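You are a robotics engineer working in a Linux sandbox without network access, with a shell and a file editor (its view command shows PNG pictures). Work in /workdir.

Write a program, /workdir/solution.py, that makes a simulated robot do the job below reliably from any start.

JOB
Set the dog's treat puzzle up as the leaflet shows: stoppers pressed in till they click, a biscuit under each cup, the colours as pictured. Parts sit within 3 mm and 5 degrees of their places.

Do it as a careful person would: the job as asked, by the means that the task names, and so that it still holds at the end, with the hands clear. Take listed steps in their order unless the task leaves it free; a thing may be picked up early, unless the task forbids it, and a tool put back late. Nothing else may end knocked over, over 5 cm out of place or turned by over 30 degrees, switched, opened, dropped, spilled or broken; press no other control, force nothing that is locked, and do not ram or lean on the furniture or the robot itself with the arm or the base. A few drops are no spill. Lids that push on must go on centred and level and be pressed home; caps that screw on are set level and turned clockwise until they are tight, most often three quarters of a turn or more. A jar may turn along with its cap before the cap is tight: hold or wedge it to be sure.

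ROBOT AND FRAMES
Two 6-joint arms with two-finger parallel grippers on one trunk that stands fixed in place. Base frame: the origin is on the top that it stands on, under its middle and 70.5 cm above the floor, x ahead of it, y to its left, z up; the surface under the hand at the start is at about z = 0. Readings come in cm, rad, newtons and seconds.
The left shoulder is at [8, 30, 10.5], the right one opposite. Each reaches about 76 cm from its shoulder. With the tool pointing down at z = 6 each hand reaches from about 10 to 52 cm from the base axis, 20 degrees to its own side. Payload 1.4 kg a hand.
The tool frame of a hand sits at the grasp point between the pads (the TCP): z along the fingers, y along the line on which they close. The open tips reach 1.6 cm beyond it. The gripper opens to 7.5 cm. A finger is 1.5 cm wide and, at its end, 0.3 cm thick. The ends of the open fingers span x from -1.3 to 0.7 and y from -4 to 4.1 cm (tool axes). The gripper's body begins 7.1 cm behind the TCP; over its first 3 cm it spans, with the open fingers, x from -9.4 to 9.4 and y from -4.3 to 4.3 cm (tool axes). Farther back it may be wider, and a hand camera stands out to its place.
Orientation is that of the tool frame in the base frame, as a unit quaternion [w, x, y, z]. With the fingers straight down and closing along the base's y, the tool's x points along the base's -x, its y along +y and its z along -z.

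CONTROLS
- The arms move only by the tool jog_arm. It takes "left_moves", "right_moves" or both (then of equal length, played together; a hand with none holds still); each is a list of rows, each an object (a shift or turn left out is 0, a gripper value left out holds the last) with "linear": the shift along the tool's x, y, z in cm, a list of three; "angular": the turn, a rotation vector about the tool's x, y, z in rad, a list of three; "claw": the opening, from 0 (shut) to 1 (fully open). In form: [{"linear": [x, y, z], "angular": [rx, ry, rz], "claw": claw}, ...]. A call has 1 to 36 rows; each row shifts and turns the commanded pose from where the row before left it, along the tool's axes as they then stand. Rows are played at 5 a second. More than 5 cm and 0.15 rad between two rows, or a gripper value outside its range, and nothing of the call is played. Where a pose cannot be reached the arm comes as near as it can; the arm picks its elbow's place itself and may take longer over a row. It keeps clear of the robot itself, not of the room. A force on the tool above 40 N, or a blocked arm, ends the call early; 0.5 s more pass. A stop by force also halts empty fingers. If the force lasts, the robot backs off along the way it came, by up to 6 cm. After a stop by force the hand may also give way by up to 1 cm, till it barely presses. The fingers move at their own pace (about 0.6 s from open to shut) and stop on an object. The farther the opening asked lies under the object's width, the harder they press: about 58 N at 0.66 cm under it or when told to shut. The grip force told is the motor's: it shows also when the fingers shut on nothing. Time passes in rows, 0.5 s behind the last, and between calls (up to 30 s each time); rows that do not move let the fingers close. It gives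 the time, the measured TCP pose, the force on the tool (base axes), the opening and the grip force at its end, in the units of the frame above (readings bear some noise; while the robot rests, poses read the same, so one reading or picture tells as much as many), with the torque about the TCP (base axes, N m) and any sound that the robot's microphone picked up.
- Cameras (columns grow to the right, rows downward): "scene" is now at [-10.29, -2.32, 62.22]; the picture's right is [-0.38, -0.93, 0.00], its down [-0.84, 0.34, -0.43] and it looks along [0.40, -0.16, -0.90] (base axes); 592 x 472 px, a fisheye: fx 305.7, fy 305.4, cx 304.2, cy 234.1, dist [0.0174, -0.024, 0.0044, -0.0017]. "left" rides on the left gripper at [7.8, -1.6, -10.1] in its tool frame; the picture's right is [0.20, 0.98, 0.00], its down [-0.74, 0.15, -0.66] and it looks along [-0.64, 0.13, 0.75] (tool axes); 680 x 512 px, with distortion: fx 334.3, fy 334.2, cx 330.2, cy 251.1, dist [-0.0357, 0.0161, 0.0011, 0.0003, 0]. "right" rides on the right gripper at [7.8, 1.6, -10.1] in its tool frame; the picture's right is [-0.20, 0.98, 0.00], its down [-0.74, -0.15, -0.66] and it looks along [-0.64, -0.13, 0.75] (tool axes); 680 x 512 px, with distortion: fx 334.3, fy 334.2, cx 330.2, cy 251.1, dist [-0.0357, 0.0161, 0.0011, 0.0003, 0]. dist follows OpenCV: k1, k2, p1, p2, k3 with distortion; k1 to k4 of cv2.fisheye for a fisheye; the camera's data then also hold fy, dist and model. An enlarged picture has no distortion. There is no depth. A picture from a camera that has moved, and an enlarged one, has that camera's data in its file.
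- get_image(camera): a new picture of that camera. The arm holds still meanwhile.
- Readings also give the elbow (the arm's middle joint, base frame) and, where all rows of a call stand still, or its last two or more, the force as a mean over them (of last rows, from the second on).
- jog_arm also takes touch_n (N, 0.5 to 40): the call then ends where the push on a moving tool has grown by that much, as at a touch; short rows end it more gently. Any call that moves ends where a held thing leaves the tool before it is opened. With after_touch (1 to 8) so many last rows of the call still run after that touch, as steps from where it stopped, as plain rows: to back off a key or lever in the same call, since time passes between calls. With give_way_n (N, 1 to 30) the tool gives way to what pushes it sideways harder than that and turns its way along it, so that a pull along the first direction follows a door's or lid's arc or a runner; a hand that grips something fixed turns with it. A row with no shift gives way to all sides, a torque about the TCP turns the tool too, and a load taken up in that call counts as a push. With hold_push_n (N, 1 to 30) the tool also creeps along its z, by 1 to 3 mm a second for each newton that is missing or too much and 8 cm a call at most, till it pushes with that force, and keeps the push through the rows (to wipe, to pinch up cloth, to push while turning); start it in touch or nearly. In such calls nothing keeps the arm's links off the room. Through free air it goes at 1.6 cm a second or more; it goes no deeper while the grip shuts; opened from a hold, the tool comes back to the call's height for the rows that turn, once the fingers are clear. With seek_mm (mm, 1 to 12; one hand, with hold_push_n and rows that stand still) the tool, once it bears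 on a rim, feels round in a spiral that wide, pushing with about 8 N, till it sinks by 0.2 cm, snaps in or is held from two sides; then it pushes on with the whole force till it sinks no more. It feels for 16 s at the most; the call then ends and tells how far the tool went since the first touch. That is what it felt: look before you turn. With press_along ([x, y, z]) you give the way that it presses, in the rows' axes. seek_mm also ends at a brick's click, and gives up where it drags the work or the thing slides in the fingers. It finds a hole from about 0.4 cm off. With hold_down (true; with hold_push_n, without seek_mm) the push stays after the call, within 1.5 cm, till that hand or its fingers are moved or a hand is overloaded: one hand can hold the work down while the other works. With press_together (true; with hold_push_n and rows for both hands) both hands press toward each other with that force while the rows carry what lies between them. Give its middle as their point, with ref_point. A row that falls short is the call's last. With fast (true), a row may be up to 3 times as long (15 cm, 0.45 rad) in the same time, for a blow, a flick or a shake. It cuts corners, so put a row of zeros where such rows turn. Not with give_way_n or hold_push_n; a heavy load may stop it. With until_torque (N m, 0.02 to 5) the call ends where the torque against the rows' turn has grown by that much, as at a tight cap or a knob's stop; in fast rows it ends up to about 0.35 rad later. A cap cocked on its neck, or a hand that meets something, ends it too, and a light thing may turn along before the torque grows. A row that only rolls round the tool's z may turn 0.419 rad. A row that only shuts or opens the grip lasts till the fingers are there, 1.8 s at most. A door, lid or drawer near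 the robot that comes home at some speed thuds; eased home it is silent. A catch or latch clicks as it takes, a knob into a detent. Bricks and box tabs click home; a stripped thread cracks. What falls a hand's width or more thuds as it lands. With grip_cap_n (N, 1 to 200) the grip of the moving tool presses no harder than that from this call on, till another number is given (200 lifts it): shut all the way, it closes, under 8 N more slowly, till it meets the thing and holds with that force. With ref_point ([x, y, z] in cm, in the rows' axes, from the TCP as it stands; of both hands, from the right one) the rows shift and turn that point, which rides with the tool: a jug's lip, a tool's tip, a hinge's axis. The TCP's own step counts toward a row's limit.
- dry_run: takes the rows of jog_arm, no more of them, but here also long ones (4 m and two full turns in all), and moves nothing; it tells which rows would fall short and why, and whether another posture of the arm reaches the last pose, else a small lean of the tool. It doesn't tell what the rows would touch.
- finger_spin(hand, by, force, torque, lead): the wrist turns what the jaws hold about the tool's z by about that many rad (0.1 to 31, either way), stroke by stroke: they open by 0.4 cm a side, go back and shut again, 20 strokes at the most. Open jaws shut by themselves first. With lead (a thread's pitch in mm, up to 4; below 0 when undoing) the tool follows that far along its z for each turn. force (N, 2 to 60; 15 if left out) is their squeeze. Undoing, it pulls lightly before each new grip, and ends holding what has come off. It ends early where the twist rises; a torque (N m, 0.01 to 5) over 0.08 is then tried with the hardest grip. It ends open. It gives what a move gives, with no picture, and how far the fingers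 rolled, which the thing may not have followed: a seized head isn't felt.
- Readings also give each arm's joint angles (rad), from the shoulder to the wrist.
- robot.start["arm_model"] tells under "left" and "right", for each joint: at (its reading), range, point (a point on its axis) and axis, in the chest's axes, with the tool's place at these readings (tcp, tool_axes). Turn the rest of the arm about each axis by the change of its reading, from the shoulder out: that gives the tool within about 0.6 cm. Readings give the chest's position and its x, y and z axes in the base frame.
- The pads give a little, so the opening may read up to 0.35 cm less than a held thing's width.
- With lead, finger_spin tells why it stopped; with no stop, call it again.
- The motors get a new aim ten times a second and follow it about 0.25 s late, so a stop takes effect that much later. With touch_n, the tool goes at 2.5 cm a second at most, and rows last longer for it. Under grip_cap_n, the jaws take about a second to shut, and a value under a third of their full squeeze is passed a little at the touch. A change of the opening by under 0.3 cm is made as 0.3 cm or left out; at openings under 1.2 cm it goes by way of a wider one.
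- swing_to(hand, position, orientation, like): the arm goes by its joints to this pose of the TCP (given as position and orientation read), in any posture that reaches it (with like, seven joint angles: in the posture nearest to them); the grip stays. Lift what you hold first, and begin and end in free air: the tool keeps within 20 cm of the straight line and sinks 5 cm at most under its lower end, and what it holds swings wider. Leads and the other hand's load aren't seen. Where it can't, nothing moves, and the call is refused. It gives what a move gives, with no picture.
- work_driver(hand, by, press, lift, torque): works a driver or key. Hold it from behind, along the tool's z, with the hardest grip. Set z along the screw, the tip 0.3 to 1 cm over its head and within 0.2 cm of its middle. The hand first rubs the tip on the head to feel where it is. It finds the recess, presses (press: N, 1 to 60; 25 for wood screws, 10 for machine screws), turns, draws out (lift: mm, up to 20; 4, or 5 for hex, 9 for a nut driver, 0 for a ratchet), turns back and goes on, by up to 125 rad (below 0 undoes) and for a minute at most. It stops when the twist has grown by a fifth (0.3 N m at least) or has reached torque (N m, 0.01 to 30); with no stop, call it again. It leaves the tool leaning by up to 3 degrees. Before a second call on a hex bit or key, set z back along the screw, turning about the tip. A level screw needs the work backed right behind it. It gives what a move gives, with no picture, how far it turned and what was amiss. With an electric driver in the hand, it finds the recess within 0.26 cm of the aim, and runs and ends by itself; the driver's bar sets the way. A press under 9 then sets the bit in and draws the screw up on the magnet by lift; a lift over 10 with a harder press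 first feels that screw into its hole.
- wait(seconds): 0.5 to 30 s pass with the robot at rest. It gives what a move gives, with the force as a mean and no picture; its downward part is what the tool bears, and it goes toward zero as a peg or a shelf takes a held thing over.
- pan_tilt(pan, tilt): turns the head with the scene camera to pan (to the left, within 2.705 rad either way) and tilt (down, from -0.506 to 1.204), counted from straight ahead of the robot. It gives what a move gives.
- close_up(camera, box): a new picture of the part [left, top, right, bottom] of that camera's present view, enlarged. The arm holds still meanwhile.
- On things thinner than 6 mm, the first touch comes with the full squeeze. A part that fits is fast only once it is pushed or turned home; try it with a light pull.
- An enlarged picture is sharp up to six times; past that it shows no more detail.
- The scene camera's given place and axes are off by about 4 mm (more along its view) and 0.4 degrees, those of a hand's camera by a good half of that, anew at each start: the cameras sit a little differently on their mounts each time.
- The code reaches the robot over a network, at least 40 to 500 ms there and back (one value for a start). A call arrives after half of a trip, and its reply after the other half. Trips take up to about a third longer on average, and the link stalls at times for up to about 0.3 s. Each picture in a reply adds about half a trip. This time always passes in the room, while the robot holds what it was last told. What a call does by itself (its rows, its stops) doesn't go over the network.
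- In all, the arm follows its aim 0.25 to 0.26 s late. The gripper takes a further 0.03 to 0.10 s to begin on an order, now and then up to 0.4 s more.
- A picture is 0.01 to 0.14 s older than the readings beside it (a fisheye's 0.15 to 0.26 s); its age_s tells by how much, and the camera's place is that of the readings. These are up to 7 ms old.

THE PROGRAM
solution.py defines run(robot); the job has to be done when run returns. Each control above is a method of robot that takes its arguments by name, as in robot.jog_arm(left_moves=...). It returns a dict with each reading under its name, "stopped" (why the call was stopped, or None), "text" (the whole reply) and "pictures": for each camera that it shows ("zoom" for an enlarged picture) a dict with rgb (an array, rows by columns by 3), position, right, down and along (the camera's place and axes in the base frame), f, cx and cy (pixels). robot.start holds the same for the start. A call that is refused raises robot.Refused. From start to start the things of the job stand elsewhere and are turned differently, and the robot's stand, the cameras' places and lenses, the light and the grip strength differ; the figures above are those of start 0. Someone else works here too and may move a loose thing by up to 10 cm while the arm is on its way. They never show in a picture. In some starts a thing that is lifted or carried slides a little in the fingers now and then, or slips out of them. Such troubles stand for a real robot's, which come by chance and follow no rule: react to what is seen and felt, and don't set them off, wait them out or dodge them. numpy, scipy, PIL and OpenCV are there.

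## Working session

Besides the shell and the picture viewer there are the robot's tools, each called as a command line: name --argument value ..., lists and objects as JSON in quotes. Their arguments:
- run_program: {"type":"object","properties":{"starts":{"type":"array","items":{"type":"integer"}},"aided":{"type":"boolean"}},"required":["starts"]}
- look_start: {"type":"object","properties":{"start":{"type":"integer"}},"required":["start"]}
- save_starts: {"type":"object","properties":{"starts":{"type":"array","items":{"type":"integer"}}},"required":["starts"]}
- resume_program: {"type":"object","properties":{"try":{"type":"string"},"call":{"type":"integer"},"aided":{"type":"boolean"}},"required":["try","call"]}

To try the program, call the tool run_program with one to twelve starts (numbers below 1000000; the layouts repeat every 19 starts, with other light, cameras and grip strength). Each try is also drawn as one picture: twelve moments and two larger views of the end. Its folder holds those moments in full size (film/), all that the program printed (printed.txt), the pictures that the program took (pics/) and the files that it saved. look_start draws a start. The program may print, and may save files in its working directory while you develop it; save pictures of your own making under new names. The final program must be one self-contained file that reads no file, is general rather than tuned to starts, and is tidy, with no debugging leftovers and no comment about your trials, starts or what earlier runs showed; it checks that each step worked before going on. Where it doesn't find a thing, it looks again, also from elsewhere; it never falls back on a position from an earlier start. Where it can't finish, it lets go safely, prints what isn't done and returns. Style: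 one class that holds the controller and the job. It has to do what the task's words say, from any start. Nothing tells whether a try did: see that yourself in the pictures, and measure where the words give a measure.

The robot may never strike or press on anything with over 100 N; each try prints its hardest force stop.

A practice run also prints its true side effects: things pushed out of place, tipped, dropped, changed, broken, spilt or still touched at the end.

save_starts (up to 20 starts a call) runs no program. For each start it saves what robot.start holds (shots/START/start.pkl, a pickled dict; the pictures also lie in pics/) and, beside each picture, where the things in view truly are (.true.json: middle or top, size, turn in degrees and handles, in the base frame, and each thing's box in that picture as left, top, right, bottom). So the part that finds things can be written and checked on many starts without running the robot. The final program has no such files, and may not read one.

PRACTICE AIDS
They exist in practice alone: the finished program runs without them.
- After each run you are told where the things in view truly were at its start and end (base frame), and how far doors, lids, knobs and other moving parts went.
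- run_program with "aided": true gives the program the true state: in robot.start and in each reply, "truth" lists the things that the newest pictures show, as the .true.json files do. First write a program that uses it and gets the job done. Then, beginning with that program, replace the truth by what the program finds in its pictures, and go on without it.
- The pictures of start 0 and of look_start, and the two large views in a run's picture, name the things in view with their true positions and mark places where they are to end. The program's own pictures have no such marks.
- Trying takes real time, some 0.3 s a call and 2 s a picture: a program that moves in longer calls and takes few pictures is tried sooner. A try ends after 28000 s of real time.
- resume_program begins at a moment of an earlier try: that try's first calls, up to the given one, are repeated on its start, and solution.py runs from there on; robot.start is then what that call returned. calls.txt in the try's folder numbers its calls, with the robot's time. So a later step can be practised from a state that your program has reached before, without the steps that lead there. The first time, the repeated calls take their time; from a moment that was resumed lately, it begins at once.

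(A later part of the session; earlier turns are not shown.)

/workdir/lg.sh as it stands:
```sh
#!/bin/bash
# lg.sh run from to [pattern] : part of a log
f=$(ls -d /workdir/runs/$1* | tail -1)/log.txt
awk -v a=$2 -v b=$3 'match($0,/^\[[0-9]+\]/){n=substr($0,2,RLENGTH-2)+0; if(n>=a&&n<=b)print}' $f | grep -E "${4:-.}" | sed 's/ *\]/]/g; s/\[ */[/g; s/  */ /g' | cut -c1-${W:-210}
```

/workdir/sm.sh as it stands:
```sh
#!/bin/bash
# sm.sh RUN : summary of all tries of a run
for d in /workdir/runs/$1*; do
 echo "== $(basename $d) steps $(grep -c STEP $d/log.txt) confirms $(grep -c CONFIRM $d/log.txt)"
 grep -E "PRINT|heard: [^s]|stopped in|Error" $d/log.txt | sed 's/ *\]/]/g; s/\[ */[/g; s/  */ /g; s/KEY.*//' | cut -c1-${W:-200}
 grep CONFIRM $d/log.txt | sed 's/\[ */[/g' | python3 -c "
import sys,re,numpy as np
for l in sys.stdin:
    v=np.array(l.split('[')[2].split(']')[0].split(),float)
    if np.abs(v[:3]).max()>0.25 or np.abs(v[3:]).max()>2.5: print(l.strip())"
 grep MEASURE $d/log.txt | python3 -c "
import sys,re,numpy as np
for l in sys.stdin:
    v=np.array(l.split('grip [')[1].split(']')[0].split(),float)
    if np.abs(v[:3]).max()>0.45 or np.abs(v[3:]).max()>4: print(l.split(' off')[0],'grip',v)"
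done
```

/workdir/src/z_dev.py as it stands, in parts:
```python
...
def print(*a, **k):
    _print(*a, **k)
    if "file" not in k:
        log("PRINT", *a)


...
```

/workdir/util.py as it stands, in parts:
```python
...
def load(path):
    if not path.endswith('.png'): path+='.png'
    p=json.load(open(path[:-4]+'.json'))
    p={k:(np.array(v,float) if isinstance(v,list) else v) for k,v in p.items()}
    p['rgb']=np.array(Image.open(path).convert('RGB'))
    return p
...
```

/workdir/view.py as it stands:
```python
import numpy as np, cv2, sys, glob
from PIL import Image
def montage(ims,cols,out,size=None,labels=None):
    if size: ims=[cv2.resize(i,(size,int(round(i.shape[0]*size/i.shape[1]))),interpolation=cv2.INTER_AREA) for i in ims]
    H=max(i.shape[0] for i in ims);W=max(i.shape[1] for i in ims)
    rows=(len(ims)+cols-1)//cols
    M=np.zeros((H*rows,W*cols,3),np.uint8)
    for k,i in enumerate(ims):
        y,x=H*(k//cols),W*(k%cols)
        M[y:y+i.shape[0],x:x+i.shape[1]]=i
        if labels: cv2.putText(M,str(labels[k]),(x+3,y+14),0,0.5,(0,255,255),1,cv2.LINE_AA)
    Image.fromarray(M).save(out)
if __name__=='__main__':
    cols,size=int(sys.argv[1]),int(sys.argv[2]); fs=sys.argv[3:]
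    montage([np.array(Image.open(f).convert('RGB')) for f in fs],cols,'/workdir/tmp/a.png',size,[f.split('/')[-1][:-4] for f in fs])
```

run_program --starts '[6,7,8,9,10,11]'

```text
start 6: the program ran to its end; ended at 447 s after 200 calls; force stops 0; side effects: tp bottle1 is still touched; picture: runs/042_start6/film.png
truly, at the start (base frame, cm): puzzle board middle [28.8, -9.2, 1.2], turned -88.0 degrees; puzzle upright middle [36.9, -32.7, 7.6], turned -91.0 degrees; puzzle upright middle [36.9, -40.2, 7.6], turned -90.0 degrees; puzzle upright middle [36.9, -47.7, 7.6], turned -90.0 degrees; treat bottle middle [26.9, -34.0, 4.7], turned -90.0 degrees; treat bottle middle [26.9, -46.4, 4.7], turned -90.0 degrees; dog biscuit middle [23.3, 36.5, 1.3], turned -86.0 degrees; hiding cup middle [35.4, 28.2, 3.3], turned -86.0 degrees; dog biscuit middle [23.7, 30.3, 1.3], turned -86.0 degrees; hiding cup middle [35.9, 19.9, 3.3], turned -86.0 degrees; dog biscuit middle [24.1, 24.1, 1.3], turned -86.0 degrees; hiding cup middle [34.9, 36.5, 3.3], turned -86.0 degrees; bottle stopper middle [22.9, 16.4, 1.4], turned -86.0 degrees; bottle stopper middle [30.3, 14.4, 1.4], turned -86.0 degrees; treat tray middle [29.6, 25.3, 0.6], turned -86.0 degrees; treat puzzle leaflet middle [54.0, 20.0, 13.3], turned -90.0 degrees
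truly, at the end (base frame, cm): puzzle board middle [28.8, -9.2, 1.2], turned -88.0 degrees; puzzle upright middle [33.4, -0.6, 8.0], turned -88.0 degrees; puzzle upright middle [33.7, -9.0, 8.0], turned -87.0 degrees; puzzle upright middle [34.1, -17.2, 8.0], turned -87.0 degrees; treat bottle middle [33.6, -4.7, 10.8], turned 93.0 degrees; treat bottle middle [34.2, -14.0, 14.4], turned 87.0 degrees; dog biscuit middle [23.3, 36.5, 1.3], turned -86.0 degrees; hiding cup middle [35.4, 28.2, 3.3], turned -86.0 degrees; dog biscuit middle [23.7, 30.3, 1.3], turned -86.0 degrees; hiding cup middle [35.9, 19.9, 3.3], turned -86.0 degrees; dog biscuit middle [24.1, 24.1, 1.3], turned -86.0 degrees; hiding cup middle [34.9, 36.5, 3.3], turned -86.0 degrees; bottle stopper middle [22.9, 16.4, 1.4], turned -86.0 degrees; bottle stopper middle [30.3, 14.4, 1.4], turned -86.0 degrees; upright tray middle [31.7, -40.2, 1.0], turned -90.0 degrees; treat tray middle [29.6, 25.3, 0.6], turned -86.0 degrees
truly, parts that move: coffee mill drawer slides from 0 (shut) to 75 (open) mm: 0 at the start, 0 to 0 on the way, 0 at the end; coffee mill crank turns from 0 (shut) to 360 (open) degrees: 0 at the start, 0 to 0 on the way, 0 at the end
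Setback: the upright is not where it was
Setback: the bottle is not seen in the fingers
Setback: the bottle is not seen in the fingers
Setback: the bottle is not seen in the fingers
  ~~~~~~~~~~~~~~^^^^^^^^^^^^
  File "solution.py", line 1259, in fit_in
    raise RuntimeError(f"the {kind.name} could not be put in its place")
RuntimeError: the bottle could not be put in its place

calls 200 real 662 s, cpu 99 s

start 7: the program ran to its end; ended at 745 s after 339 calls; force stops 0; side effects: none; picture: runs/042_start7/film.png
truly, at the start (base frame, cm): puzzle board middle [30.3, -13.0, 1.2], turned -94.0 degrees; puzzle upright middle [36.7, -37.8, 7.6], turned -91.0 degrees; puzzle upright middle [36.6, -45.3, 7.6], turned -91.0 degrees; puzzle upright middle [36.4, -52.8, 7.6], turned -91.0 degrees; treat bottle middle [26.7, -38.9, 4.7], turned -91.0 degrees; treat bottle middle [26.4, -51.3, 4.7], turned -91.0 degrees; dog biscuit middle [25.5, 31.3, 1.3], turned -90.0 degrees; hiding cup middle [37.0, 22.3, 3.3], turned -90.0 degrees; dog biscuit middle [25.5, 25.1, 1.3], turned -90.0 degrees; hiding cup middle [36.9, 14.0, 3.3], turned -90.0 degrees; dog biscuit middle [25.4, 18.9, 1.3], turned -90.0 degrees; hiding cup middle [37.0, 30.6, 3.3], turned -90.0 degrees; bottle stopper middle [23.7, 11.3, 1.4], turned -90.0 degrees; bottle stopper middle [30.9, 8.8, 1.4], turned -90.0 degrees; upright tray middle [31.4, -45.2, 1.0], turned -91.0 degrees; treat tray middle [31.0, 19.8, 0.6], turned -90.0 degrees
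truly, at the end (base frame, cm): puzzle board middle [30.3, -13.0, 1.2], turned -94.0 degrees; puzzle upright middle [35.9, -5.0, 8.0], turned -94.0 degrees; puzzle upright middle [35.3, -13.3, 8.0], turned -94.0 degrees; puzzle upright middle [34.8, -21.6, 8.0], turned -93.0 degrees; treat bottle middle [35.7, -9.1, 10.8], turned 86.0 degrees; treat bottle middle [35.1, -17.4, 10.8], turned 86.0 degrees; hiding cup middle [25.7, -4.4, 4.7], turned -154.0 degrees; hiding cup middle [25.4, -12.7, 4.7], turned -139.0 degrees; hiding cup middle [24.9, -21.0, 4.7], turned -169.0 degrees; bottle stopper middle [35.1, -17.4, 15.3], turned -93.0 degrees; bottle stopper middle [35.7, -9.1, 15.3], turned -93.0 degrees; upright tray middle [31.4, -45.2, 1.0], turned -91.0 degrees; coffee mill middle [29.0, -77.0, 8.3], turned -90.0 degrees; coffee mill drawer middle [26.8, -77.0, 3.2], slid to 0.0 (shut 0.0, open 7.5); coffee mill crank middle [29.0, -83.7, 19.8], turned to 0.0 degrees (shut 0.0, open 360.0); coffee pad middle [40.0, -67.5, 1.8], turned 0.0 degrees
truly, parts that move: coffee mill drawer slides from 0 (shut) to 75 (open) mm: 0 at the start, 0 to 0 on the way, 0 at the end; coffee mill crank turns from 0 (shut) to 360 (open) degrees: 0 at the start, 0 to 0 on the way, 0 at the end
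calls 339 real 1008 s, cpu 97 s

start 8: the program ran to its end; ended at 316 s after 98 calls; force stops 0; side effects: tp upright1 is still touched; picture: runs/042_start8/film.png
truly, at the start (base frame, cm): puzzle board middle [30.8, -9.7, 1.2], turned -89.0 degrees; puzzle upright middle [35.6, -33.3, 7.6], turned -87.0 degrees; puzzle upright middle [35.9, -40.8, 7.6], turned -87.0 degrees; puzzle upright middle [36.3, -48.3, 7.6], turned -87.0 degrees; treat bottle middle [25.6, -35.1, 4.7], turned -87.0 degrees; treat bottle middle [26.2, -47.5, 4.7], turned -87.0 degrees; dog biscuit middle [23.8, 36.0, 1.3], turned -87.0 degrees; hiding cup middle [35.8, 27.6, 3.3], turned -87.0 degrees; dog biscuit middle [24.2, 29.8, 1.3], turned -87.0 degrees; hiding cup middle [36.3, 19.3, 3.3], turned -87.0 degrees; dog biscuit middle [24.5, 23.6, 1.3], turned -87.0 degrees; hiding cup middle [35.4, 35.9, 3.3], turned -87.0 degrees; bottle stopper middle [23.3, 15.9, 1.4], turned -87.0 degrees; bottle stopper middle [30.6, 13.8, 1.4], turned -87.0 degrees; treat tray middle [30.0, 24.8, 0.6], turned -87.0 degrees; upright tray middle [30.7, -41.1, 1.0], turned -87.0 degrees
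truly, at the end (base frame, cm): puzzle board middle [28.7, -3.6, 1.2], turned -81.0 degrees; puzzle upright middle [32.4, 5.3, 8.0], turned -81.0 degrees; puzzle upright middle [33.4, -2.9, 8.1], turned -80.0 degrees; treat bottle middle [25.6, -35.1, 4.7], turned -87.0 degrees; treat bottle middle [26.2, -47.5, 4.7], turned -87.0 degrees; dog biscuit middle [23.8, 36.0, 1.3], turned -87.0 degrees; hiding cup middle [35.8, 27.6, 3.3], turned -87.0 degrees; dog biscuit middle [24.2, 29.8, 1.3], turned -87.0 degrees; hiding cup middle [36.3, 19.4, 3.3], turned -87.0 degrees; dog biscuit middle [24.5, 23.6, 1.3], turned -87.0 degrees; hiding cup middle [35.4, 35.9, 3.3], turned -87.0 degrees; bottle stopper middle [23.3, 15.9, 1.4], turned -87.0 degrees; bottle stopper middle [30.6, 13.8, 1.4], turned -87.0 degrees; treat puzzle leaflet middle [54.0, 18.0, 13.3], turned -90.0 degrees; treat tray middle [30.0, 24.8, 0.6], turned -87.0 degrees; upright tray middle [30.7, -41.1, 1.0], turned -87.0 degrees
truly, parts that move: coffee mill crank turns from 0 (shut) to 360 (open) degrees: 0 at the start, 0 to 0 on the way, 0 at the end; coffee mill drawer slides from 0 (shut) to 75 (open) mm: 0 at the start, 0 to 0 on the way, 0 at the end
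Setback: the right arm was stopped on its way
Setback: the upright is not seen in the fingers
Setback: the upright is not seen in the fingers
 ~~~~~~~~~~~~~~^^^^^^^^^^^^
  File "solution.py", line 1259, in fit_in
    raise RuntimeError(f"the {kind.name} could not be put in its place")
RuntimeError: the upright could not be put in its place

calls 98 real 538 s, cpu 100 s

start 9: the program ran to its end; ended at 687 s after 358 calls; force stops 0; side effects: none; picture: runs/042_start9/film.png
truly, at the start (base frame, cm): puzzle board middle [30.4, -9.1, 1.2], turned -89.0 degrees; puzzle upright middle [36.9, -32.7, 7.6], turned -90.0 degrees; puzzle upright middle [36.9, -40.2, 7.6], turned -90.0 degrees; puzzle upright middle [36.9, -47.7, 7.6], turned -90.0 degrees; treat bottle middle [26.9, -34.0, 4.7], turned -90.0 degrees; treat bottle middle [26.9, -46.4, 4.7], turned -90.0 degrees; dog biscuit middle [25.3, 34.8, 1.3], turned -90.0 degrees; hiding cup middle [36.9, 25.9, 3.3], turned -90.0 degrees; dog biscuit middle [25.3, 28.6, 1.3], turned -90.0 degrees; hiding cup middle [36.9, 17.6, 3.3], turned -90.0 degrees; dog biscuit middle [25.4, 22.4, 1.3], turned -90.0 degrees; hiding cup middle [36.8, 34.2, 3.3], turned -90.0 degrees; bottle stopper middle [23.8, 14.8, 1.4], turned -90.0 degrees; bottle stopper middle [31.0, 12.3, 1.4], turned -90.0 degrees; upright tray middle [31.7, -40.2, 1.0], turned -90.0 degrees; treat tray middle [30.9, 23.3, 0.6], turned -90.0 degrees
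truly, at the end (base frame, cm): puzzle board middle [30.4, -9.1, 1.2], turned -89.0 degrees; puzzle upright middle [35.3, -0.8, 8.0], turned -89.0 degrees; puzzle upright middle [35.4, -9.0, 8.0], turned -89.0 degrees; puzzle upright middle [35.5, -17.3, 8.0], turned -89.0 degrees; treat bottle middle [35.3, -4.9, 10.8], turned 91.0 degrees; treat bottle middle [35.5, -13.1, 10.8], turned 91.0 degrees; hiding cup middle [25.3, -0.8, 4.7], turned -150.0 degrees; hiding cup middle [25.4, -9.3, 4.7], turned -164.0 degrees; hiding cup middle [25.5, -17.4, 4.7], turned -179.0 degrees; bottle stopper middle [35.5, -13.1, 15.3], turned -74.0 degrees; bottle stopper middle [35.3, -4.9, 15.3], turned -120.0 degrees; coffee mill middle [29.0, -72.0, 8.3], turned -90.0 degrees; coffee mill drawer middle [26.8, -72.0, 3.2], slid to 0.0 (shut 0.0, open 7.5); coffee mill crank middle [29.0, -78.7, 19.8], turned to 0.0 degrees (shut 0.0, open 360.0); upright tray middle [31.7, -40.2, 1.0], turned -90.0 degrees; coffee pad middle [40.0, -62.5, 1.8], turned 0.0 degrees
truly, parts that move: coffee mill drawer slides from 0 (shut) to 75 (open) mm: 0 at the start, 0 to 0 on the way, 0 at the end; coffee mill crank turns from 0 (shut) to 360 (open) degrees: 0 at the start, 0 to 0 on the way, 0 at the end
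Setback: the bottle is not where it was
Setback: the left arm was stopped on its way
calls 358 real 944 s, cpu 107 s

start 10: the program ran to its end; ended at 731 s after 328 calls; force stops 0; side effects: none; picture: runs/042_start10/film.png
truly, at the start (base frame, cm): puzzle board middle [30.5, -9.6, 1.2], turned -91.0 degrees; puzzle upright middle [36.9, -32.7, 7.6], turned -90.0 degrees; puzzle upright middle [36.9, -40.2, 7.6], turned -90.0 degrees; puzzle upright middle [36.9, -47.7, 7.6], turned -90.0 degrees; treat bottle middle [26.9, -34.0, 4.7], turned -90.0 degrees; treat bottle middle [26.9, -46.4, 4.7], turned -90.0 degrees; dog biscuit middle [26.2, 33.7, 1.3], turned -90.0 degrees; hiding cup middle [37.7, 24.7, 3.3], turned -90.0 degrees; dog biscuit middle [26.2, 27.5, 1.3], turned -90.0 degrees; hiding cup middle [37.7, 16.4, 3.3], turned -90.0 degrees; dog biscuit middle [26.2, 21.3, 1.3], turned -90.0 degrees; hiding cup middle [37.7, 33.0, 3.3], turned -90.0 degrees; bottle stopper middle [24.5, 13.7, 1.4], turned -90.0 degrees; bottle stopper middle [31.7, 11.2, 1.4], turned -90.0 degrees; treat tray middle [31.7, 22.2, 0.6], turned -90.0 degrees; upright tray middle [31.7, -40.2, 1.0], turned -90.0 degrees
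truly, at the end (base frame, cm): puzzle board middle [30.5, -9.6, 1.2], turned -91.0 degrees; puzzle upright middle [35.6, -1.4, 8.0], turned -91.0 degrees; puzzle upright middle [35.5, -9.7, 8.0], turned -91.0 degrees; puzzle upright middle [35.3, -18.0, 8.0], turned -91.0 degrees; treat bottle middle [35.6, -5.5, 10.8], turned 89.0 degrees; treat bottle middle [35.4, -13.8, 10.8], turned 89.0 degrees; hiding cup middle [25.7, -1.2, 4.7], turned -151.0 degrees; hiding cup middle [25.5, -9.6, 4.7], turned -151.0 degrees; hiding cup middle [25.3, -17.7, 4.7], turned -166.0 degrees; bottle stopper middle [35.4, -13.8, 15.3], turned -91.0 degrees; bottle stopper middle [35.6, -5.5, 15.3], turned -91.0 degrees; coffee mill middle [29.0, -72.0, 8.3], turned -90.0 degrees; coffee mill drawer middle [26.8, -72.0, 3.2], slid to 0.0 (shut 0.0, open 7.5); coffee mill crank middle [29.0, -78.7, 19.8], turned to 0.0 degrees (shut 0.0, open 360.0); upright tray middle [31.7, -40.2, 1.0], turned -90.0 degrees; coffee pad middle [40.0, -62.5, 1.8], turned 0.0 degrees
truly, parts that move: coffee mill drawer slides from 0 (shut) to 75 (open) mm: 0 at the start, 0 to 0 on the way, 0 at the end; coffee mill crank turns from 0 (shut) to 360 (open) degrees: 0 at the start, 0 to 0 on the way, 0 at the end
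calls 328 real 998 s, cpu 94 s

start 11: the program ran to its end; ended at 712 s after 369 calls; force stops 0; side effects: none; picture: runs/042_start11/film.png
truly, at the start (base frame, cm): puzzle board middle [29.4, -10.2, 1.2], turned -86.0 degrees; puzzle upright middle [36.0, -33.1, 7.6], turned -91.0 degrees; puzzle upright middle [35.8, -40.6, 7.6], turned -91.0 degrees; puzzle upright middle [35.8, -48.2, 7.6], turned -91.0 degrees; treat bottle middle [25.9, -34.2, 4.7], turned -91.0 degrees; treat bottle middle [25.7, -46.7, 4.7], turned -91.0 degrees; dog biscuit middle [25.6, 36.1, 1.3], turned -93.0 degrees; hiding cup middle [36.7, 26.6, 3.3], turned -93.0 degrees; dog biscuit middle [25.3, 30.0, 1.3], turned -93.0 degrees; hiding cup middle [36.2, 18.3, 3.3], turned -93.0 degrees; dog biscuit middle [25.0, 23.8, 1.3], turned -93.0 degrees; hiding cup middle [37.1, 34.9, 3.3], turned -93.0 degrees; bottle stopper middle [22.9, 16.3, 1.4], turned -93.0 degrees; bottle stopper middle [30.0, 13.4, 1.4], turned -93.0 degrees; upright tray middle [30.6, -40.5, 1.0], turned -91.0 degrees; treat tray middle [30.5, 24.4, 0.6], turned -93.0 degrees
truly, at the end (base frame, cm): puzzle board middle [29.4, -10.2, 1.2], turned -86.0 degrees; puzzle upright middle [33.8, -1.6, 8.0], turned -86.0 degrees; puzzle upright middle [34.4, -9.9, 8.0], turned -86.0 degrees; puzzle upright middle [35.0, -18.1, 8.0], turned -86.0 degrees; treat bottle middle [34.0, -5.8, 10.8], turned 95.0 degrees; treat bottle middle [34.8, -14.1, 10.8], turned 94.0 degrees; hiding cup middle [23.8, -2.3, 4.7], turned -163.0 degrees; hiding cup middle [24.5, -10.7, 4.7], turned -149.0 degrees; hiding cup middle [25.1, -18.8, 4.7], turned -178.0 degrees; bottle stopper middle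 [34.8, -14.1, 15.3], turned -88.0 degrees; bottle stopper middle [34.1, -5.8, 15.3], turned -133.0 degrees; coffee mill middle [29.0, -72.0, 8.3], turned -90.0 degrees; coffee mill drawer middle [26.8, -72.0, 3.2], slid to 0.0 (shut 0.0, open 7.5); coffee mill crank middle [29.0, -78.7, 19.8], turned to 0.0 degrees (shut 0.0, open 360.0); upright tray middle [30.6, -40.5, 1.0], turned -91.0 degrees; coffee pad middle [40.0, -62.5, 1.8], turned 0.0 degrees
truly, parts that move: coffee mill drawer slides from 0 (shut) to 75 (open) mm: 0 at the start, 0 to 0 on the way, 0 at the end; coffee mill crank turns from 0 (shut) to 360 (open) degrees: 0 at the start, 0 to 0 on the way, 0 at the end
calls 369 real 1003 s, cpu 103 s
```

```bash
cd /workdir; ./sm.sh 042
```

```text
== 042_start10 steps 13 confirms 13
[328] PRINT calls 328 real 998 s, cpu 94 s
== 042_start11 steps 13 confirms 13
[82] jog right 5 {'touch_n': 6} t 208.5 P [34.13, -10.82, 12.21] F [0.2, -0.7, -1.6] gap 1.51 59.6 stopped in row 5 (right hand): the force on the tool changed by as much as was asked; the commanded 
[308] jog left 3 {'touch_n': 6} t 613.9 P [24.9, -18.49, 8.14] F [-0.4, 1.2, -1.0] gap 2.31 14.1 stopped in row 3 (left hand): the force on the tool changed by as much as was asked; the commanded p 
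[357] jog left 2 {'touch_n': 6} t 691.7 P [23.49, -2.08, 8.27] F [0.3, 0.4, 0.3] gap 2.34 14.0 stopped in row 2 (left hand): the force on the tool changed by as much as was asked; the commanded p 
[369] PRINT calls 369 real 1003 s, cpu 103 s
== 042_start6 steps 5 confirms 4
[40] PRINT Setback: the upright is not where it was
[115] jog right 5 {'touch_n': 6} t 278.7 P [33.94, -17.22, 11.94] F [-0.4, 0.3, -0.3] gap 1.52 55.1 stopped in row 4 (right hand): the force on the tool changed by as much as was asked; the commanded 
[121] jog right 5 {'touch_n': 6} t 284.9 P [34.05, -17.23, 12.21] F [0.0, -0.2, -0.6] gap 1.52 54.9 stopped in row 4 (right hand): the force on the tool changed by as much as was asked; the commanded 
[154] jog right 8 {'touch_n': 6} t 335.5 P [33.46, -4.28, 16.73] F [0.7, 0.4, -0.1] gap 4.12 20.8 stopped in row 7 (right hand): the force on the tool changed by as much as was asked; the commanded 
[180] PRINT Setback: the bottle is not seen in the fingers
[190] PRINT Setback: the bottle is not seen in the fingers
[200] PRINT Setback: the bottle is not seen in the fingers
 raise RuntimeError(f"the {kind.name} could not be put in its place")
RuntimeError: the bottle could not be put in its place
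[200] PRINT ~~~~~~~~~~~~~~^^^^^^^^^^^^
 raise RuntimeError(f"the {kind.name} could not be put in its place")
RuntimeError: the bottle could not be put in its place
[200] PRINT calls 200 real 662 s, cpu 99 s
[75] CONFIRM upright [0.48 -0.02 -0.22 -0.12 -0.75  0.42]
[65] MEASURE upright grip [ 0.45 -0.03  0.48 -0.4   1.7  -0.42]
[67] MEASURE upright grip [ 0.45 -0.03  0.48 -0.41  1.73 -0.42]
== 042_start7 steps 13 confirms 13
[69] jog right 5 {'touch_n': 6} t 197.8 P [34.87, -12.95, 12.66] F [-0.4, -1.2, -0.2] gap 1.53 55.7 stopped in row 4 (right hand): the force on the tool changed by as much as was asked; the commanded 
[95] jog right 5 {'touch_n': 6} t 244.9 P [34.76, -21.49, 12.35] F [-1.1, -0.1, -0.6] gap 1.53 56.0 stopped in row 4 (right hand): the force on the tool changed by as much as was asked; the commanded 
[339] PRINT calls 339 real 1008 s, cpu 97 s
== 042_start8 steps 2 confirms 1
[68] PRINT Setback: the right arm was stopped on its way
[83] PRINT Setback: the upright is not seen in the fingers
[98] PRINT Setback: the upright is not seen in the fingers
 raise RuntimeError(f"the {kind.name} could not be put in its place")
RuntimeError: the upright could not be put in its place
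[98] PRINT ~~~~~~~~~~~~~~^^^^^^^^^^^^
 raise RuntimeError(f"the {kind.name} could not be put in its place")
RuntimeError: the upright could not be put in its place
[98] PRINT calls 98 real 538 s, cpu 100 s
== 042_start9 steps 13 confirms 13
[155] PRINT Setback: the bottle is not where it was
[308] PRINT Setback: the left arm was stopped on its way
[358] PRINT calls 358 real 944 s, cpu 107 s
```

```bash
cd /workdir && W=190 ./lg.sh 042_start8 50 84 'jog|PRINT|STEP|PLAN|MEASURE|fit board|CONFIRM'; W=170 ./lg.sh 042_start8 82 84 'fit'
```

```text
[50] jog right 1 {} t 152.4 P [35.26, -0.79, 13.36] F [0.9, 0.5, -0.4] gap 1.54 59.7
[51] jog right 5 {'touch_n': 6} t 154.3 P [35.31, -0.89, 11.87] F [0.2, 0.5, -0.6] gap 1.54 59.7
[52] jog right 4 {} t 156.0 P [35.25, -0.81, 11.47] F [0.7, 1.9, 4.2] gap 1.54 59.7
[53] jog right 2 {} t 157.3 P [35.3, -0.81, 11.5] F [-1.6, -3.0, -1.8] gap 1.54 59.6
[54] jog right 3 {} t 158.7 P [35.34, -0.75, 11.6] F [0.6, 0.7, -0.7] gap 2.43 0.1
[55] jog right 7 {} t 161.0 P [31.77, -0.85, 20.05] F [-0.7, -1.7, -1.0] gap 2.43 0.1
[56] fit board share 0.76 sight 0.36 col 0.96 at [30.67 -9.79 0.16] yaw 1.1 tilt 0.2 d [0.05 -0.05 -0.03 0.01 0.03 -0.]
[56] CONFIRM upright [0.1 0.01 -0. -0.02 -0.43 0.59]
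[56] STEP upright [5. 0. 0.9]
[56] PLAN upright [35.6 -40.7 0.42] right yaw 2 lean 22 0.1s
[57] jog right 27 {} t 168.2 P [32.35, -41.12, 19.46] F [0.4, 0.1, 0.7] gap 3.62 0.1
[59] jog right 1 {} t 170.1 P [32.23, -41.32, 19.35] F [-0.3, -0.4, -0.6] gap 3.62 0.1
[60] jog right 5 {'touch_n': 12} t 173.9 P [34.72, -41.48, 12.86] F [0.5, 0.3, 0.9] gap 3.62 0.0
[62] jog right 2 {'touch_n': 10} t 176.3 P [35.52, -41.24, 10.85] F [0.0, -0.5, 0.3] gap 3.62 0.1
[63] jog right 1 {'touch_n': 10} t 177.4 P [35.61, -41.03, 10.65] F [-0.4, -0.4, 0.0] gap 3.62 0.1
[64] jog right 1 {'touch_n': 10} t 178.4 P [35.68, -41.11, 10.73] F [-0.6, 0.6, 0.2] gap 3.62 0.2
[65] jog right 3 {'grip_cap_n': 55} t 180.1 P [35.76, -41.17, 10.74] F [0.1, 0.0, 0.2] gap 1.54 60.5
[66] jog right 3 {} t 181.5 P [35.78, -41.14, 13.46] F [-0.8, -0.1, -2.0] gap 1.54 59.9
[68] jog right 22 {} t 187.9 P [36.64, -12.81, 15.52] F [2.4, -4.2, 1.5] gap 1.54 59.4
[68] PRINT Setback: the right arm was stopped on its way
[69] jog right 5 {} t 189.8 P [35.94, -10.36, 21.45] F [-0.7, -0.2, -1.8] gap 1.54 59.7
[70] jog right 2 {} t 191.0 P [36.63, -12.51, 22.06] F [-1.9, -2.2, -2.1] gap 1.54 59.7
[71] jog right 35 {} t 198.9 P [14.6, -52.66, 22.6] F [0.8, -0.2, 0.4] gap 1.54 59.8
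[73] fit board share 0.64 sight 0.93 col 0.92 at [28.38 -3.71 0.] yaw 8.8 tilt 0.0 d [0.18 -0.11 0. -0.04 -0.01 -0.19]
[80] jog right 22 {} t 236.1 P [24.17, -40.66, 24.27] F [0.5, -0.1, -2.6] gap 1.54 60.2
[82] jog right 34 {} t 250.1 P [32.85, -2.67, 16.34] F [-0.8, 0.1, 10.2] gap 1.54 60.3
[83] PRINT Setback: the upright is not seen in the fingers
[84] jog right 4 {} t 252.8 P [33.08, -2.48, 20.48] F [-1.0, -1.4, -2.2] gap 1.54 59.5
[83] fit upright share 0.31 sight 0.61 col 0.95 at [33.57 -3.04 6.23] yaw 9.4 tilt 4.2 d [0.3 0.01 0.17 0.27 -3.39 0.39]
```

View /workdir/runs/042_start8/film.png

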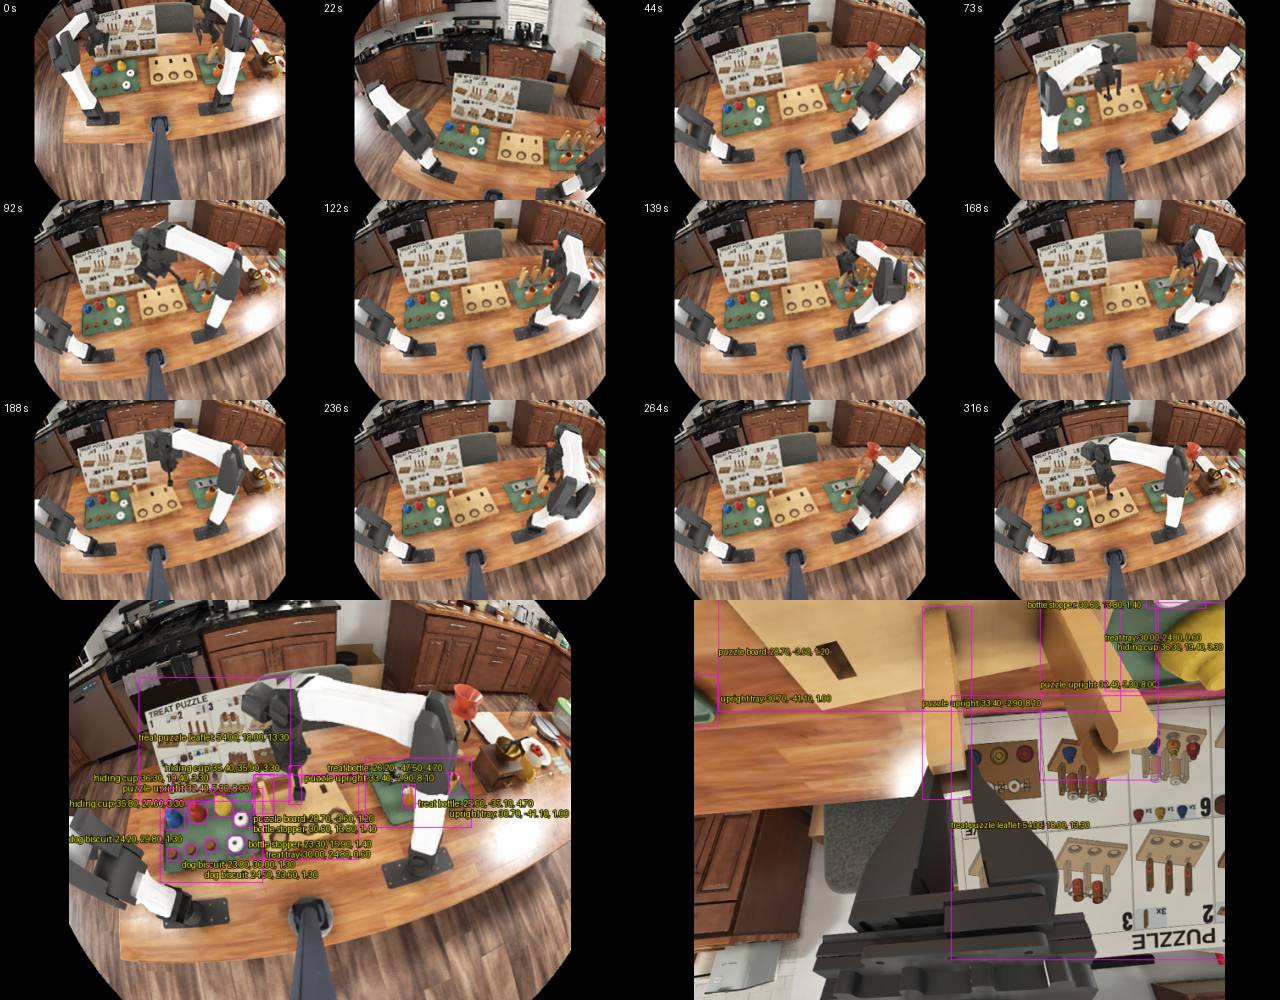

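```bash
cd /workdir && W=190 ./lg.sh 042_start8 58 67 'fit'; python3 show.py 042_start8 3 560 61 67 83
```

```text
[58] fit upright share 0.47 sight 1.00 col 0.78 at [35.16 -41.17 0.33] yaw 2.6 tilt 1.0 d [-0.44 -0.46 -0.09 -0.85 0.56 0.44]
[61] fit upright share 0.49 sight 1.00 col 0.67 at [35.43 -41.03 0.34] yaw 2.9 tilt 0.9 d [0.28 0.14 0.02 -0.1 -0.39 0.33]
[67] fit upright share 0.55 sight 0.62 col 0.74 at [35.22 -40.96 3.12] yaw 2.9 tilt 1.2 d [-0.13 -0. 0.04 0.15 0.52 0.]
```

View /workdir/tmp/a.png

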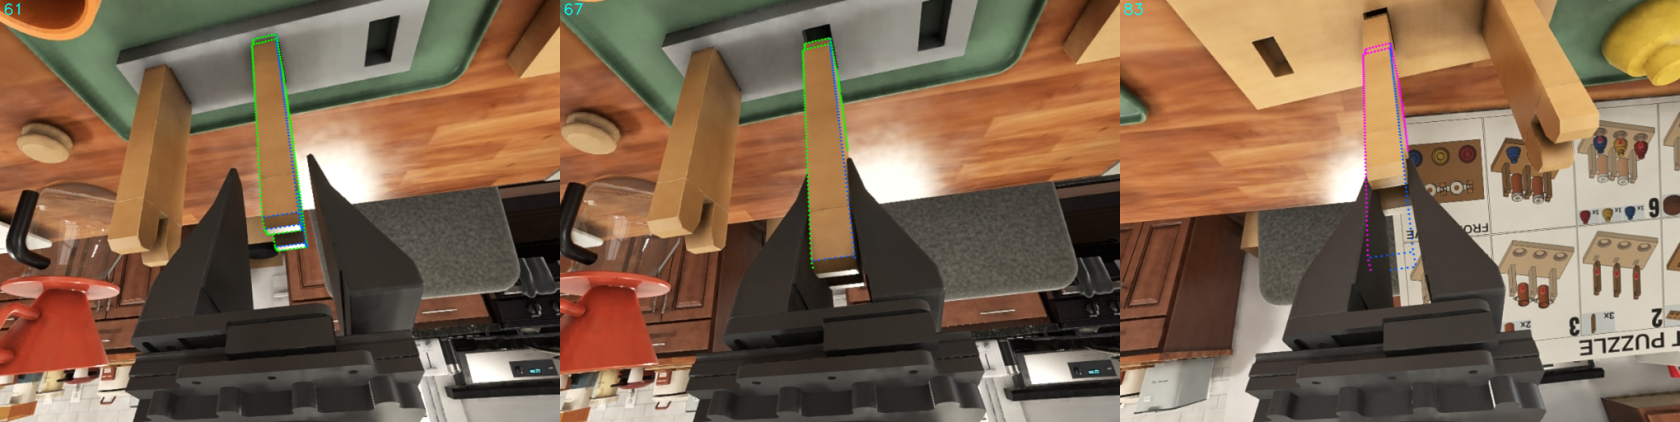

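```bash
cd /workdir && W=170 ./lg.sh 042_start6 36 41 'jog|PRINT|STEP|PLAN|fit' | head -12;  W=170 ./lg.sh 042_start6 165 181; python3 show.py 042_start6 3 560 40 176 178 180 190 200 2>&1 | tail -1
```

```text
[36] fit bottle share 0.61 sight 1.00 col 0.89 at [26.81 -46.47 7.31] yaw 0.3 tilt 1.1 d [0.04 0.03 0.25 -1.13 -0.2 0.28]
[36] fit bottle share 0.14 sight 0.82 col 0.71 at [32.98 -34.35 6.85] yaw -30.7 tilt 0.3 d [0.36 0.06 -0.21 -0.3 -0.03 -0.69]
[36] fit bottle share 0.07 sight 0.59 col 0.22 at [44.84 -30.91 7.14] yaw 70.2 tilt 0.1 d [0.52 0.38 0.08 0.04 0.11 0.17]
[36] fit bottle share 0.20 sight 1.00 col 0.95 at [27.88 -48.1 7.06] yaw 7.2 tilt 0.4 d [-0.06 0.35 0. -0.19 0.38 -2.75]
[36] STEP upright [5. 8.3 0.9]
[36] PLAN upright [17.12 1.74 0.41] left yaw -178 lean 15 0.3s
[37] jog right 16 {} t 117.7 P [13.85, -51.59, 21.94] F [1.4, 0.6, -0.3] gap 7.5 0.1
[38] jog left 36 {} t 125.5 P [33.27, 24.35, 20.97] F [0.1, 0.5, -0.1] gap 3.6 0.0
[39] jog left 22 {} t 130.5 P [20.1, 1.95, 19.61] F [0.2, 0.1, 0.6] gap 3.6 0.0
[40] fit upright share 0.06 sight 0.91 col 0.53 at [16.94 0.99 0.59] yaw 6.0 tilt 2.3 d [-0.18 -0.74 0.18 -0.23 0.05 3.41]
[40] PRINT Setback: the upright is not where it was
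[41] jog left 3 {} t 133.4 P [20.08, 1.93, 19.61] F [0.8, 0.0, 0.4] gap 4.59 0.1
[165] jog right 4 {} t 348.9 P [33.77, -6.49, 19.6] F [-1.3, -1.2, -1.4] gap 5.02 0.1
[166] fit board share 0.50 sight 0.38 col 0.93 at [28.63 -9.04 -0.02] yaw 2.6 tilt 0.4 d [0.09 -0.1 -0.02 -0.09 0.09 -0.36]
[166] fit bottle share 0.50 sight 0.68 col 0.24 at [33.38 -4.77 13.29] yaw 3.1 tilt 2.0 d [-0.06 0. 0.13 1.54 -0.32 0.57]
[166] CONFIRM bottle [-0.06 0. 0.13 1.54 -0.32 0.57]
[166] STEP bottle [5. -4.15 13.15]
[166] PLAN bottle [26.78 -46.47 7.32] right yaw -90 lean 23 0.5s
[167] jog right 36 {} t 358.2 P [30.12, -39.58, 15.66] F [2.0, -0.2, 0.3] gap 6.2 0.0
[168] jog right 10 {} t 360.8 P [27.3, -43.35, 13.63] F [-0.2, -0.1, 0.4] gap 6.2 0.2
[169] fit bottle share 0.65 sight 1.00 col 0.61 at [26.7 -46.6 7.28] yaw 0.3 tilt 1.8 d [-0.07 -0.14 -0.03 -0.51 0.66 0.01]
[170] jog right 1 {} t 362.1 P [26.87, -43.52, 13.44] F [0.8, 0.4, 0.2] gap 6.2 0.1
[171] jog right 3 {'touch_n': 12} t 364.2 P [26.81, -45.26, 10.57] F [-0.8, 0.1, 0.3] gap 6.2 0.1
[172] fit bottle share 0.61 sight 1.00 col 0.72 at [26.66 -46.66 7.22] yaw 0.2 tilt 1.8 d [-0.04 -0.06 -0.06 -0.04 0.1 -0.07]
[173] jog right 2 {'touch_n': 10} t 366.0 P [26.75, -45.61, 8.54] F [0.2, -0.1, -0.1] gap 6.2 0.0
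[174] jog right 1 {'touch_n': 10} t 366.8 P [26.7, -45.88, 8.39] F [0.0, 0.0, 0.5] gap 6.2 0.1
[175] jog right 3 {'grip_cap_n': 25} t 369.2 P [26.74, -45.93, 8.28] F [1.4, -0.9, 0.9] gap 4.12 21.0
[176] jog right 3 {} t 370.5 P [26.57, -45.74, 10.91] F [-0.2, 0.7, -1.1] gap 4.12 20.8
[177] fit bottle share 0.59 sight 1.00 col 0.62 at [26.39 -46.42 9.91] yaw 0.3 tilt 1.3 d [0.03 0.1 0.01 0.07 -0.62 0.17]
[178] jog right 36 {} t 379.3 P [34.79, -26.6, 26.76] F [1.8, 0.1, 0.1] gap 4.09 26.1
[179] jog right 18 {} t 383.5 P [34.43, -13.36, 19.09] F [0.6, -0.2, -1.4] gap 4.09 25.8
[180] fit bottle share 0.31 sight 0.78 col 0.57 at [33.97 -13.77 17.66] yaw -178.0 tilt 1.4 d [-0.01 -0.46 -0.28 -0.99 -0.39 -0.31]
[180] PRINT Setback: the bottle is not seen in the fingers
[181] jog right 2 {} t 385.4 P [34.19, -13.44, 22.12] F [-2.0, 0.0, -1.4] gap 4.09 26.1
KeyError: 176
```

```bash
cd /workdir && W=170 ./lg.sh 042_start6 1 20 'fit upright' | awk '$5>0.4'; MIN=0.3 python3 show.py 042_start6 3 560 10 40 177 180 190 200 2>&1 | tail -1
```

```text
[10] fit upright share 0.53 sight 0.56 col 0.88 at [17.12 1.74 0.41] yaw 2.6 tilt 2.1 d [0.1 -0.51 0.01 -2.05 0.01 2.6]
[12] fit upright share 0.57 sight 1.00 col 0.85 at [36.9 -32.9 0.21] yaw -1.0 tilt 0.1 d [0.38 -0.05 -0.19 -0.05 -0.13 -1.]
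[12] fit upright share 0.48 sight 1.00 col 0.79 at [38.1 -32.76 0.47] yaw -24.0 tilt 0.3 d [-0.76 0.48 0.07 0.17 0.24 -4.]
[12] fit upright share 0.56 sight 1.00 col 0.81 at [36.99 -40.43 0.16] yaw 0.5 tilt 0.2 d [0.08 -0.17 -0.24 -0.11 -0.19 0.48]
```

View /workdir/tmp/a.png

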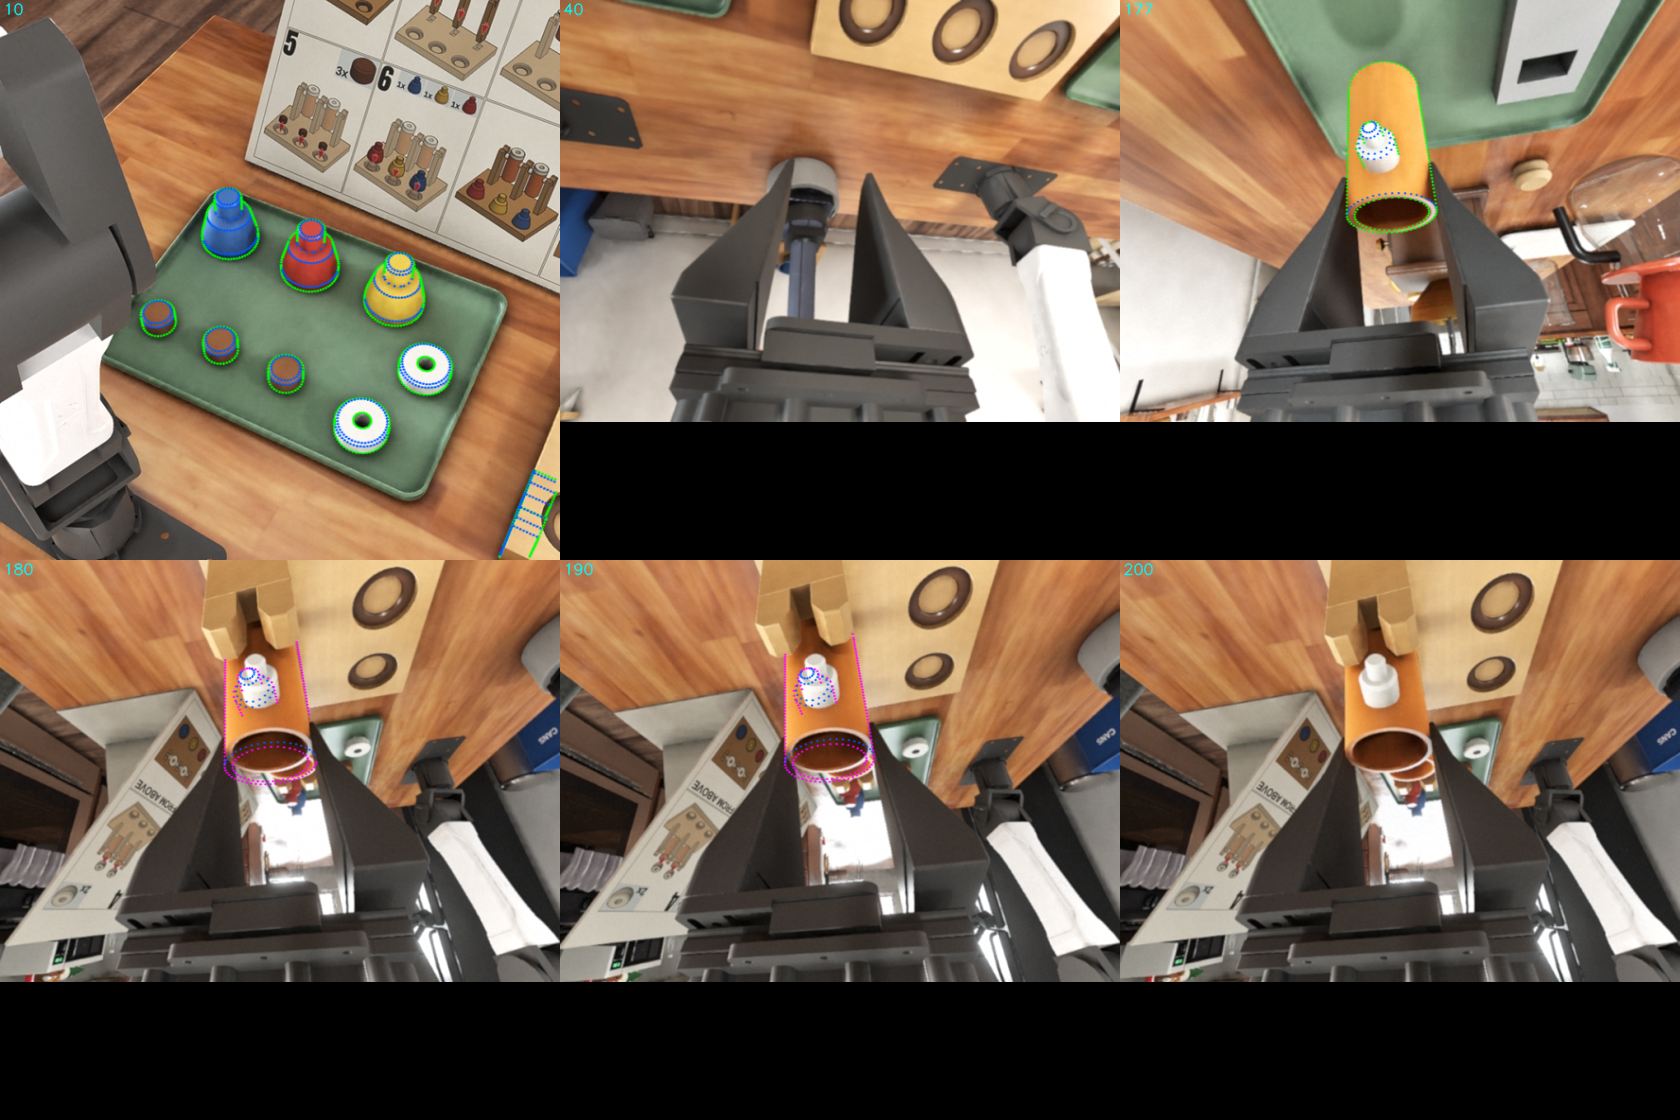

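```bash
cd /workdir && W=170 ./lg.sh 042_start9 148 156; W=170 ./lg.sh 042_start9 303 325 'jog|PRINT|STEP|PLAN|MEAS'; python3 - <<'EOF'
import pickle,numpy as np
R=pickle.load(open('/workdir/runs/042_start9/replies.pkl','rb'))
for n,name,kw,r in R:
    if n in (308,): print(n,name,len(kw.get('left_moves',[])),r['stopped'],r['left_joint angles'])
EOF
```

```text
[148] jog left 1 {'touch_n': 10} t 311.4 P [30.6, 11.94, 3.09] F [-0.3, -1.3, 0.0] gap 6.3 0.1
[149] jog left 3 {'grip_cap_n': 50} t 313.1 P [30.7, 11.92, 3.11] F [-0.4, -0.2, 0.4] gap 4.16 48.2
[150] jog left 3 {} t 314.3 P [30.8, 11.93, 5.99] F [0.0, -0.3, -0.1] gap 4.16 47.4
[151] fit stopper share 0.55 sight 1.00 col 0.95 at [31.1 11.91 3.34] yaw -0.0 tilt 0.9 d [-0.02 0.02 0.02 0.24 0.26 -0.]
[152] jog left 29 {} t 321.4 P [35.6, -5.53, 20.27] F [-0.5, 0.7, -1.7] gap 4.16 47.9
[153] fit stopper share 0.58 sight 1.00 col 0.99 at [35.97 -5.66 17.53] yaw -44.2 tilt 2.4 d [0.01 -0.03 -0.01 -0.16 -0.24 0.05]
[153] fit board share 0.62 sight 0.32 col 0.99 at [30.45 -9.69 -0.03] yaw 0.2 tilt 0.2 d [0.03 -0.24 0.09 -0.01 -0.04 -0.09]
[153] fit bottle share 0.46 sight 0.58 col 0.60 at [35.39 -5.37 13.14] yaw -0.1 tilt 1.0 d [-0.01 0.13 0.01 -0.73 -0.42 -0.3]
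[153] MEASURE stopper off [0.6 -0.31 3.2 -0.82 -1.19 0.94] grip [0.01 0.01 -0. -0.23 0.19 0.04]
[153] OFFSET 0.67 3.20 [0.6 -0.31 3.2 -0.82 -1.19 0.94]
[154] jog left 2 {} t 323.8 P [34.65, -4.78, 18.25] F [1.6, -2.1, 0.3] gap 4.16 47.9
[155] fit stopper share 0.58 sight 1.00 col 0.99 at [34.91 -4.79 15.5] yaw -45.0 tilt 1.1 d [-0. 0. 0. -0.02 0.1 -0.02]
[155] fit board share 0.58 sight 0.44 col 0.99 at [30.46 -9.74 -0.] yaw 0.2 tilt 0.3 d [0.03 -0.29 0.11 -0.08 -0.09 -0.09]
[155] fit bottle share 0.32 sight 0.30 col 0.74 at [35.39 -5.41 13.11] yaw 0.0 tilt 0.3 d [-0. 0.13 -0.05 -0.09 0.04 -0.2]
[155] PRINT Setback: the bottle is not where it was
[156] jog left 3 {} t 326.2 P [34.65, -4.76, 22.06] F [-0.2, -0.4, -1.1] gap 4.16 48.1
[303] jog left 1 {} t 587.2 P [24.99, -17.74, 8.87] F [0.3, -0.6, -0.5] gap 2.3 14.5
[304] jog left 3 {'touch_n': 6} t 588.4 P [25.01, -17.84, 7.96] F [1.5, -2.1, 1.5] gap 2.3 15.1
[305] jog left 3 {} t 589.8 P [25.02, -17.89, 7.85] F [1.5, -1.3, 0.8] gap 3.2 0.1
[306] jog left 4 {} t 591.1 P [24.42, -16.03, 12.28] F [-0.9, 0.8, -2.0] gap 3.2 0.2
[307] STEP yellow cup [-5. 0. 1.9]
[307] PLAN yellow cup [37.1 17.19 0.61] left yaw -15 lean 22 0.2s
[308] jog left 29 {} t 593.5 P [24.3, -16.04, 18.41] F [-0.1, 2.0, -0.2] gap 3.2 0.1 left hand out of reach, approached as far as the arm can: row 3 (row 3: joint 4 at it
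[308] PRINT Setback: the left arm was stopped on its way
[309] jog left 3 {} t 594.9 P [24.4, -16.0, 18.21] F [0.9, 0.1, 0.7] gap 4.19 0.1
[310] jog left 3 {} t 596.2 P [24.43, -15.33, 20.78] F [-1.4, 2.7, -2.1] gap 4.19 0.2
[311] jog left 36 {} t 604.0 P [18.21, 52.58, 22.53] F [0.5, 0.5, 0.9] gap 4.19 0.1
[312] jog left 9 {} t 606.4 P [13.43, 52.67, 21.95] F [0.0, 0.3, 0.6] gap 4.19 0.0
[316] PLAN yellow cup [37.1 17.19 0.62] left yaw -15 lean 22 0.2s
[317] jog left 33 {} t 620.8 P [34.7, 17.9, 11.1] F [0.6, -1.0, 0.4] gap 4.51 0.0
[319] jog left 1 {} t 622.0 P [34.7, 17.82, 11.03] F [-0.8, 1.5, 0.2] gap 4.51 0.1
[320] jog left 3 {'touch_n': 12} t 623.8 P [35.5, 17.4, 8.18] F [-0.5, 0.6, 0.7] gap 4.51 0.0
[322] jog left 2 {'touch_n': 10} t 625.4 P [36.39, 17.14, 6.41] F [-0.4, 0.9, 0.6] gap 4.51 0.0
[323] jog left 3 {'grip_cap_n': 18} t 628.2 P [36.41, 17.16, 6.28] F [0.7, -0.1, 0.8] gap 2.3 12.8
[324] jog left 3 {} t 629.4 P [36.17, 17.21, 8.77] F [0.7, 0.7, -2.0] gap 2.3 12.2
308 jog_arm 29 None [1.185, 0.881, 0.0, 0.311, 1.496, 1.515, -0.131]
```

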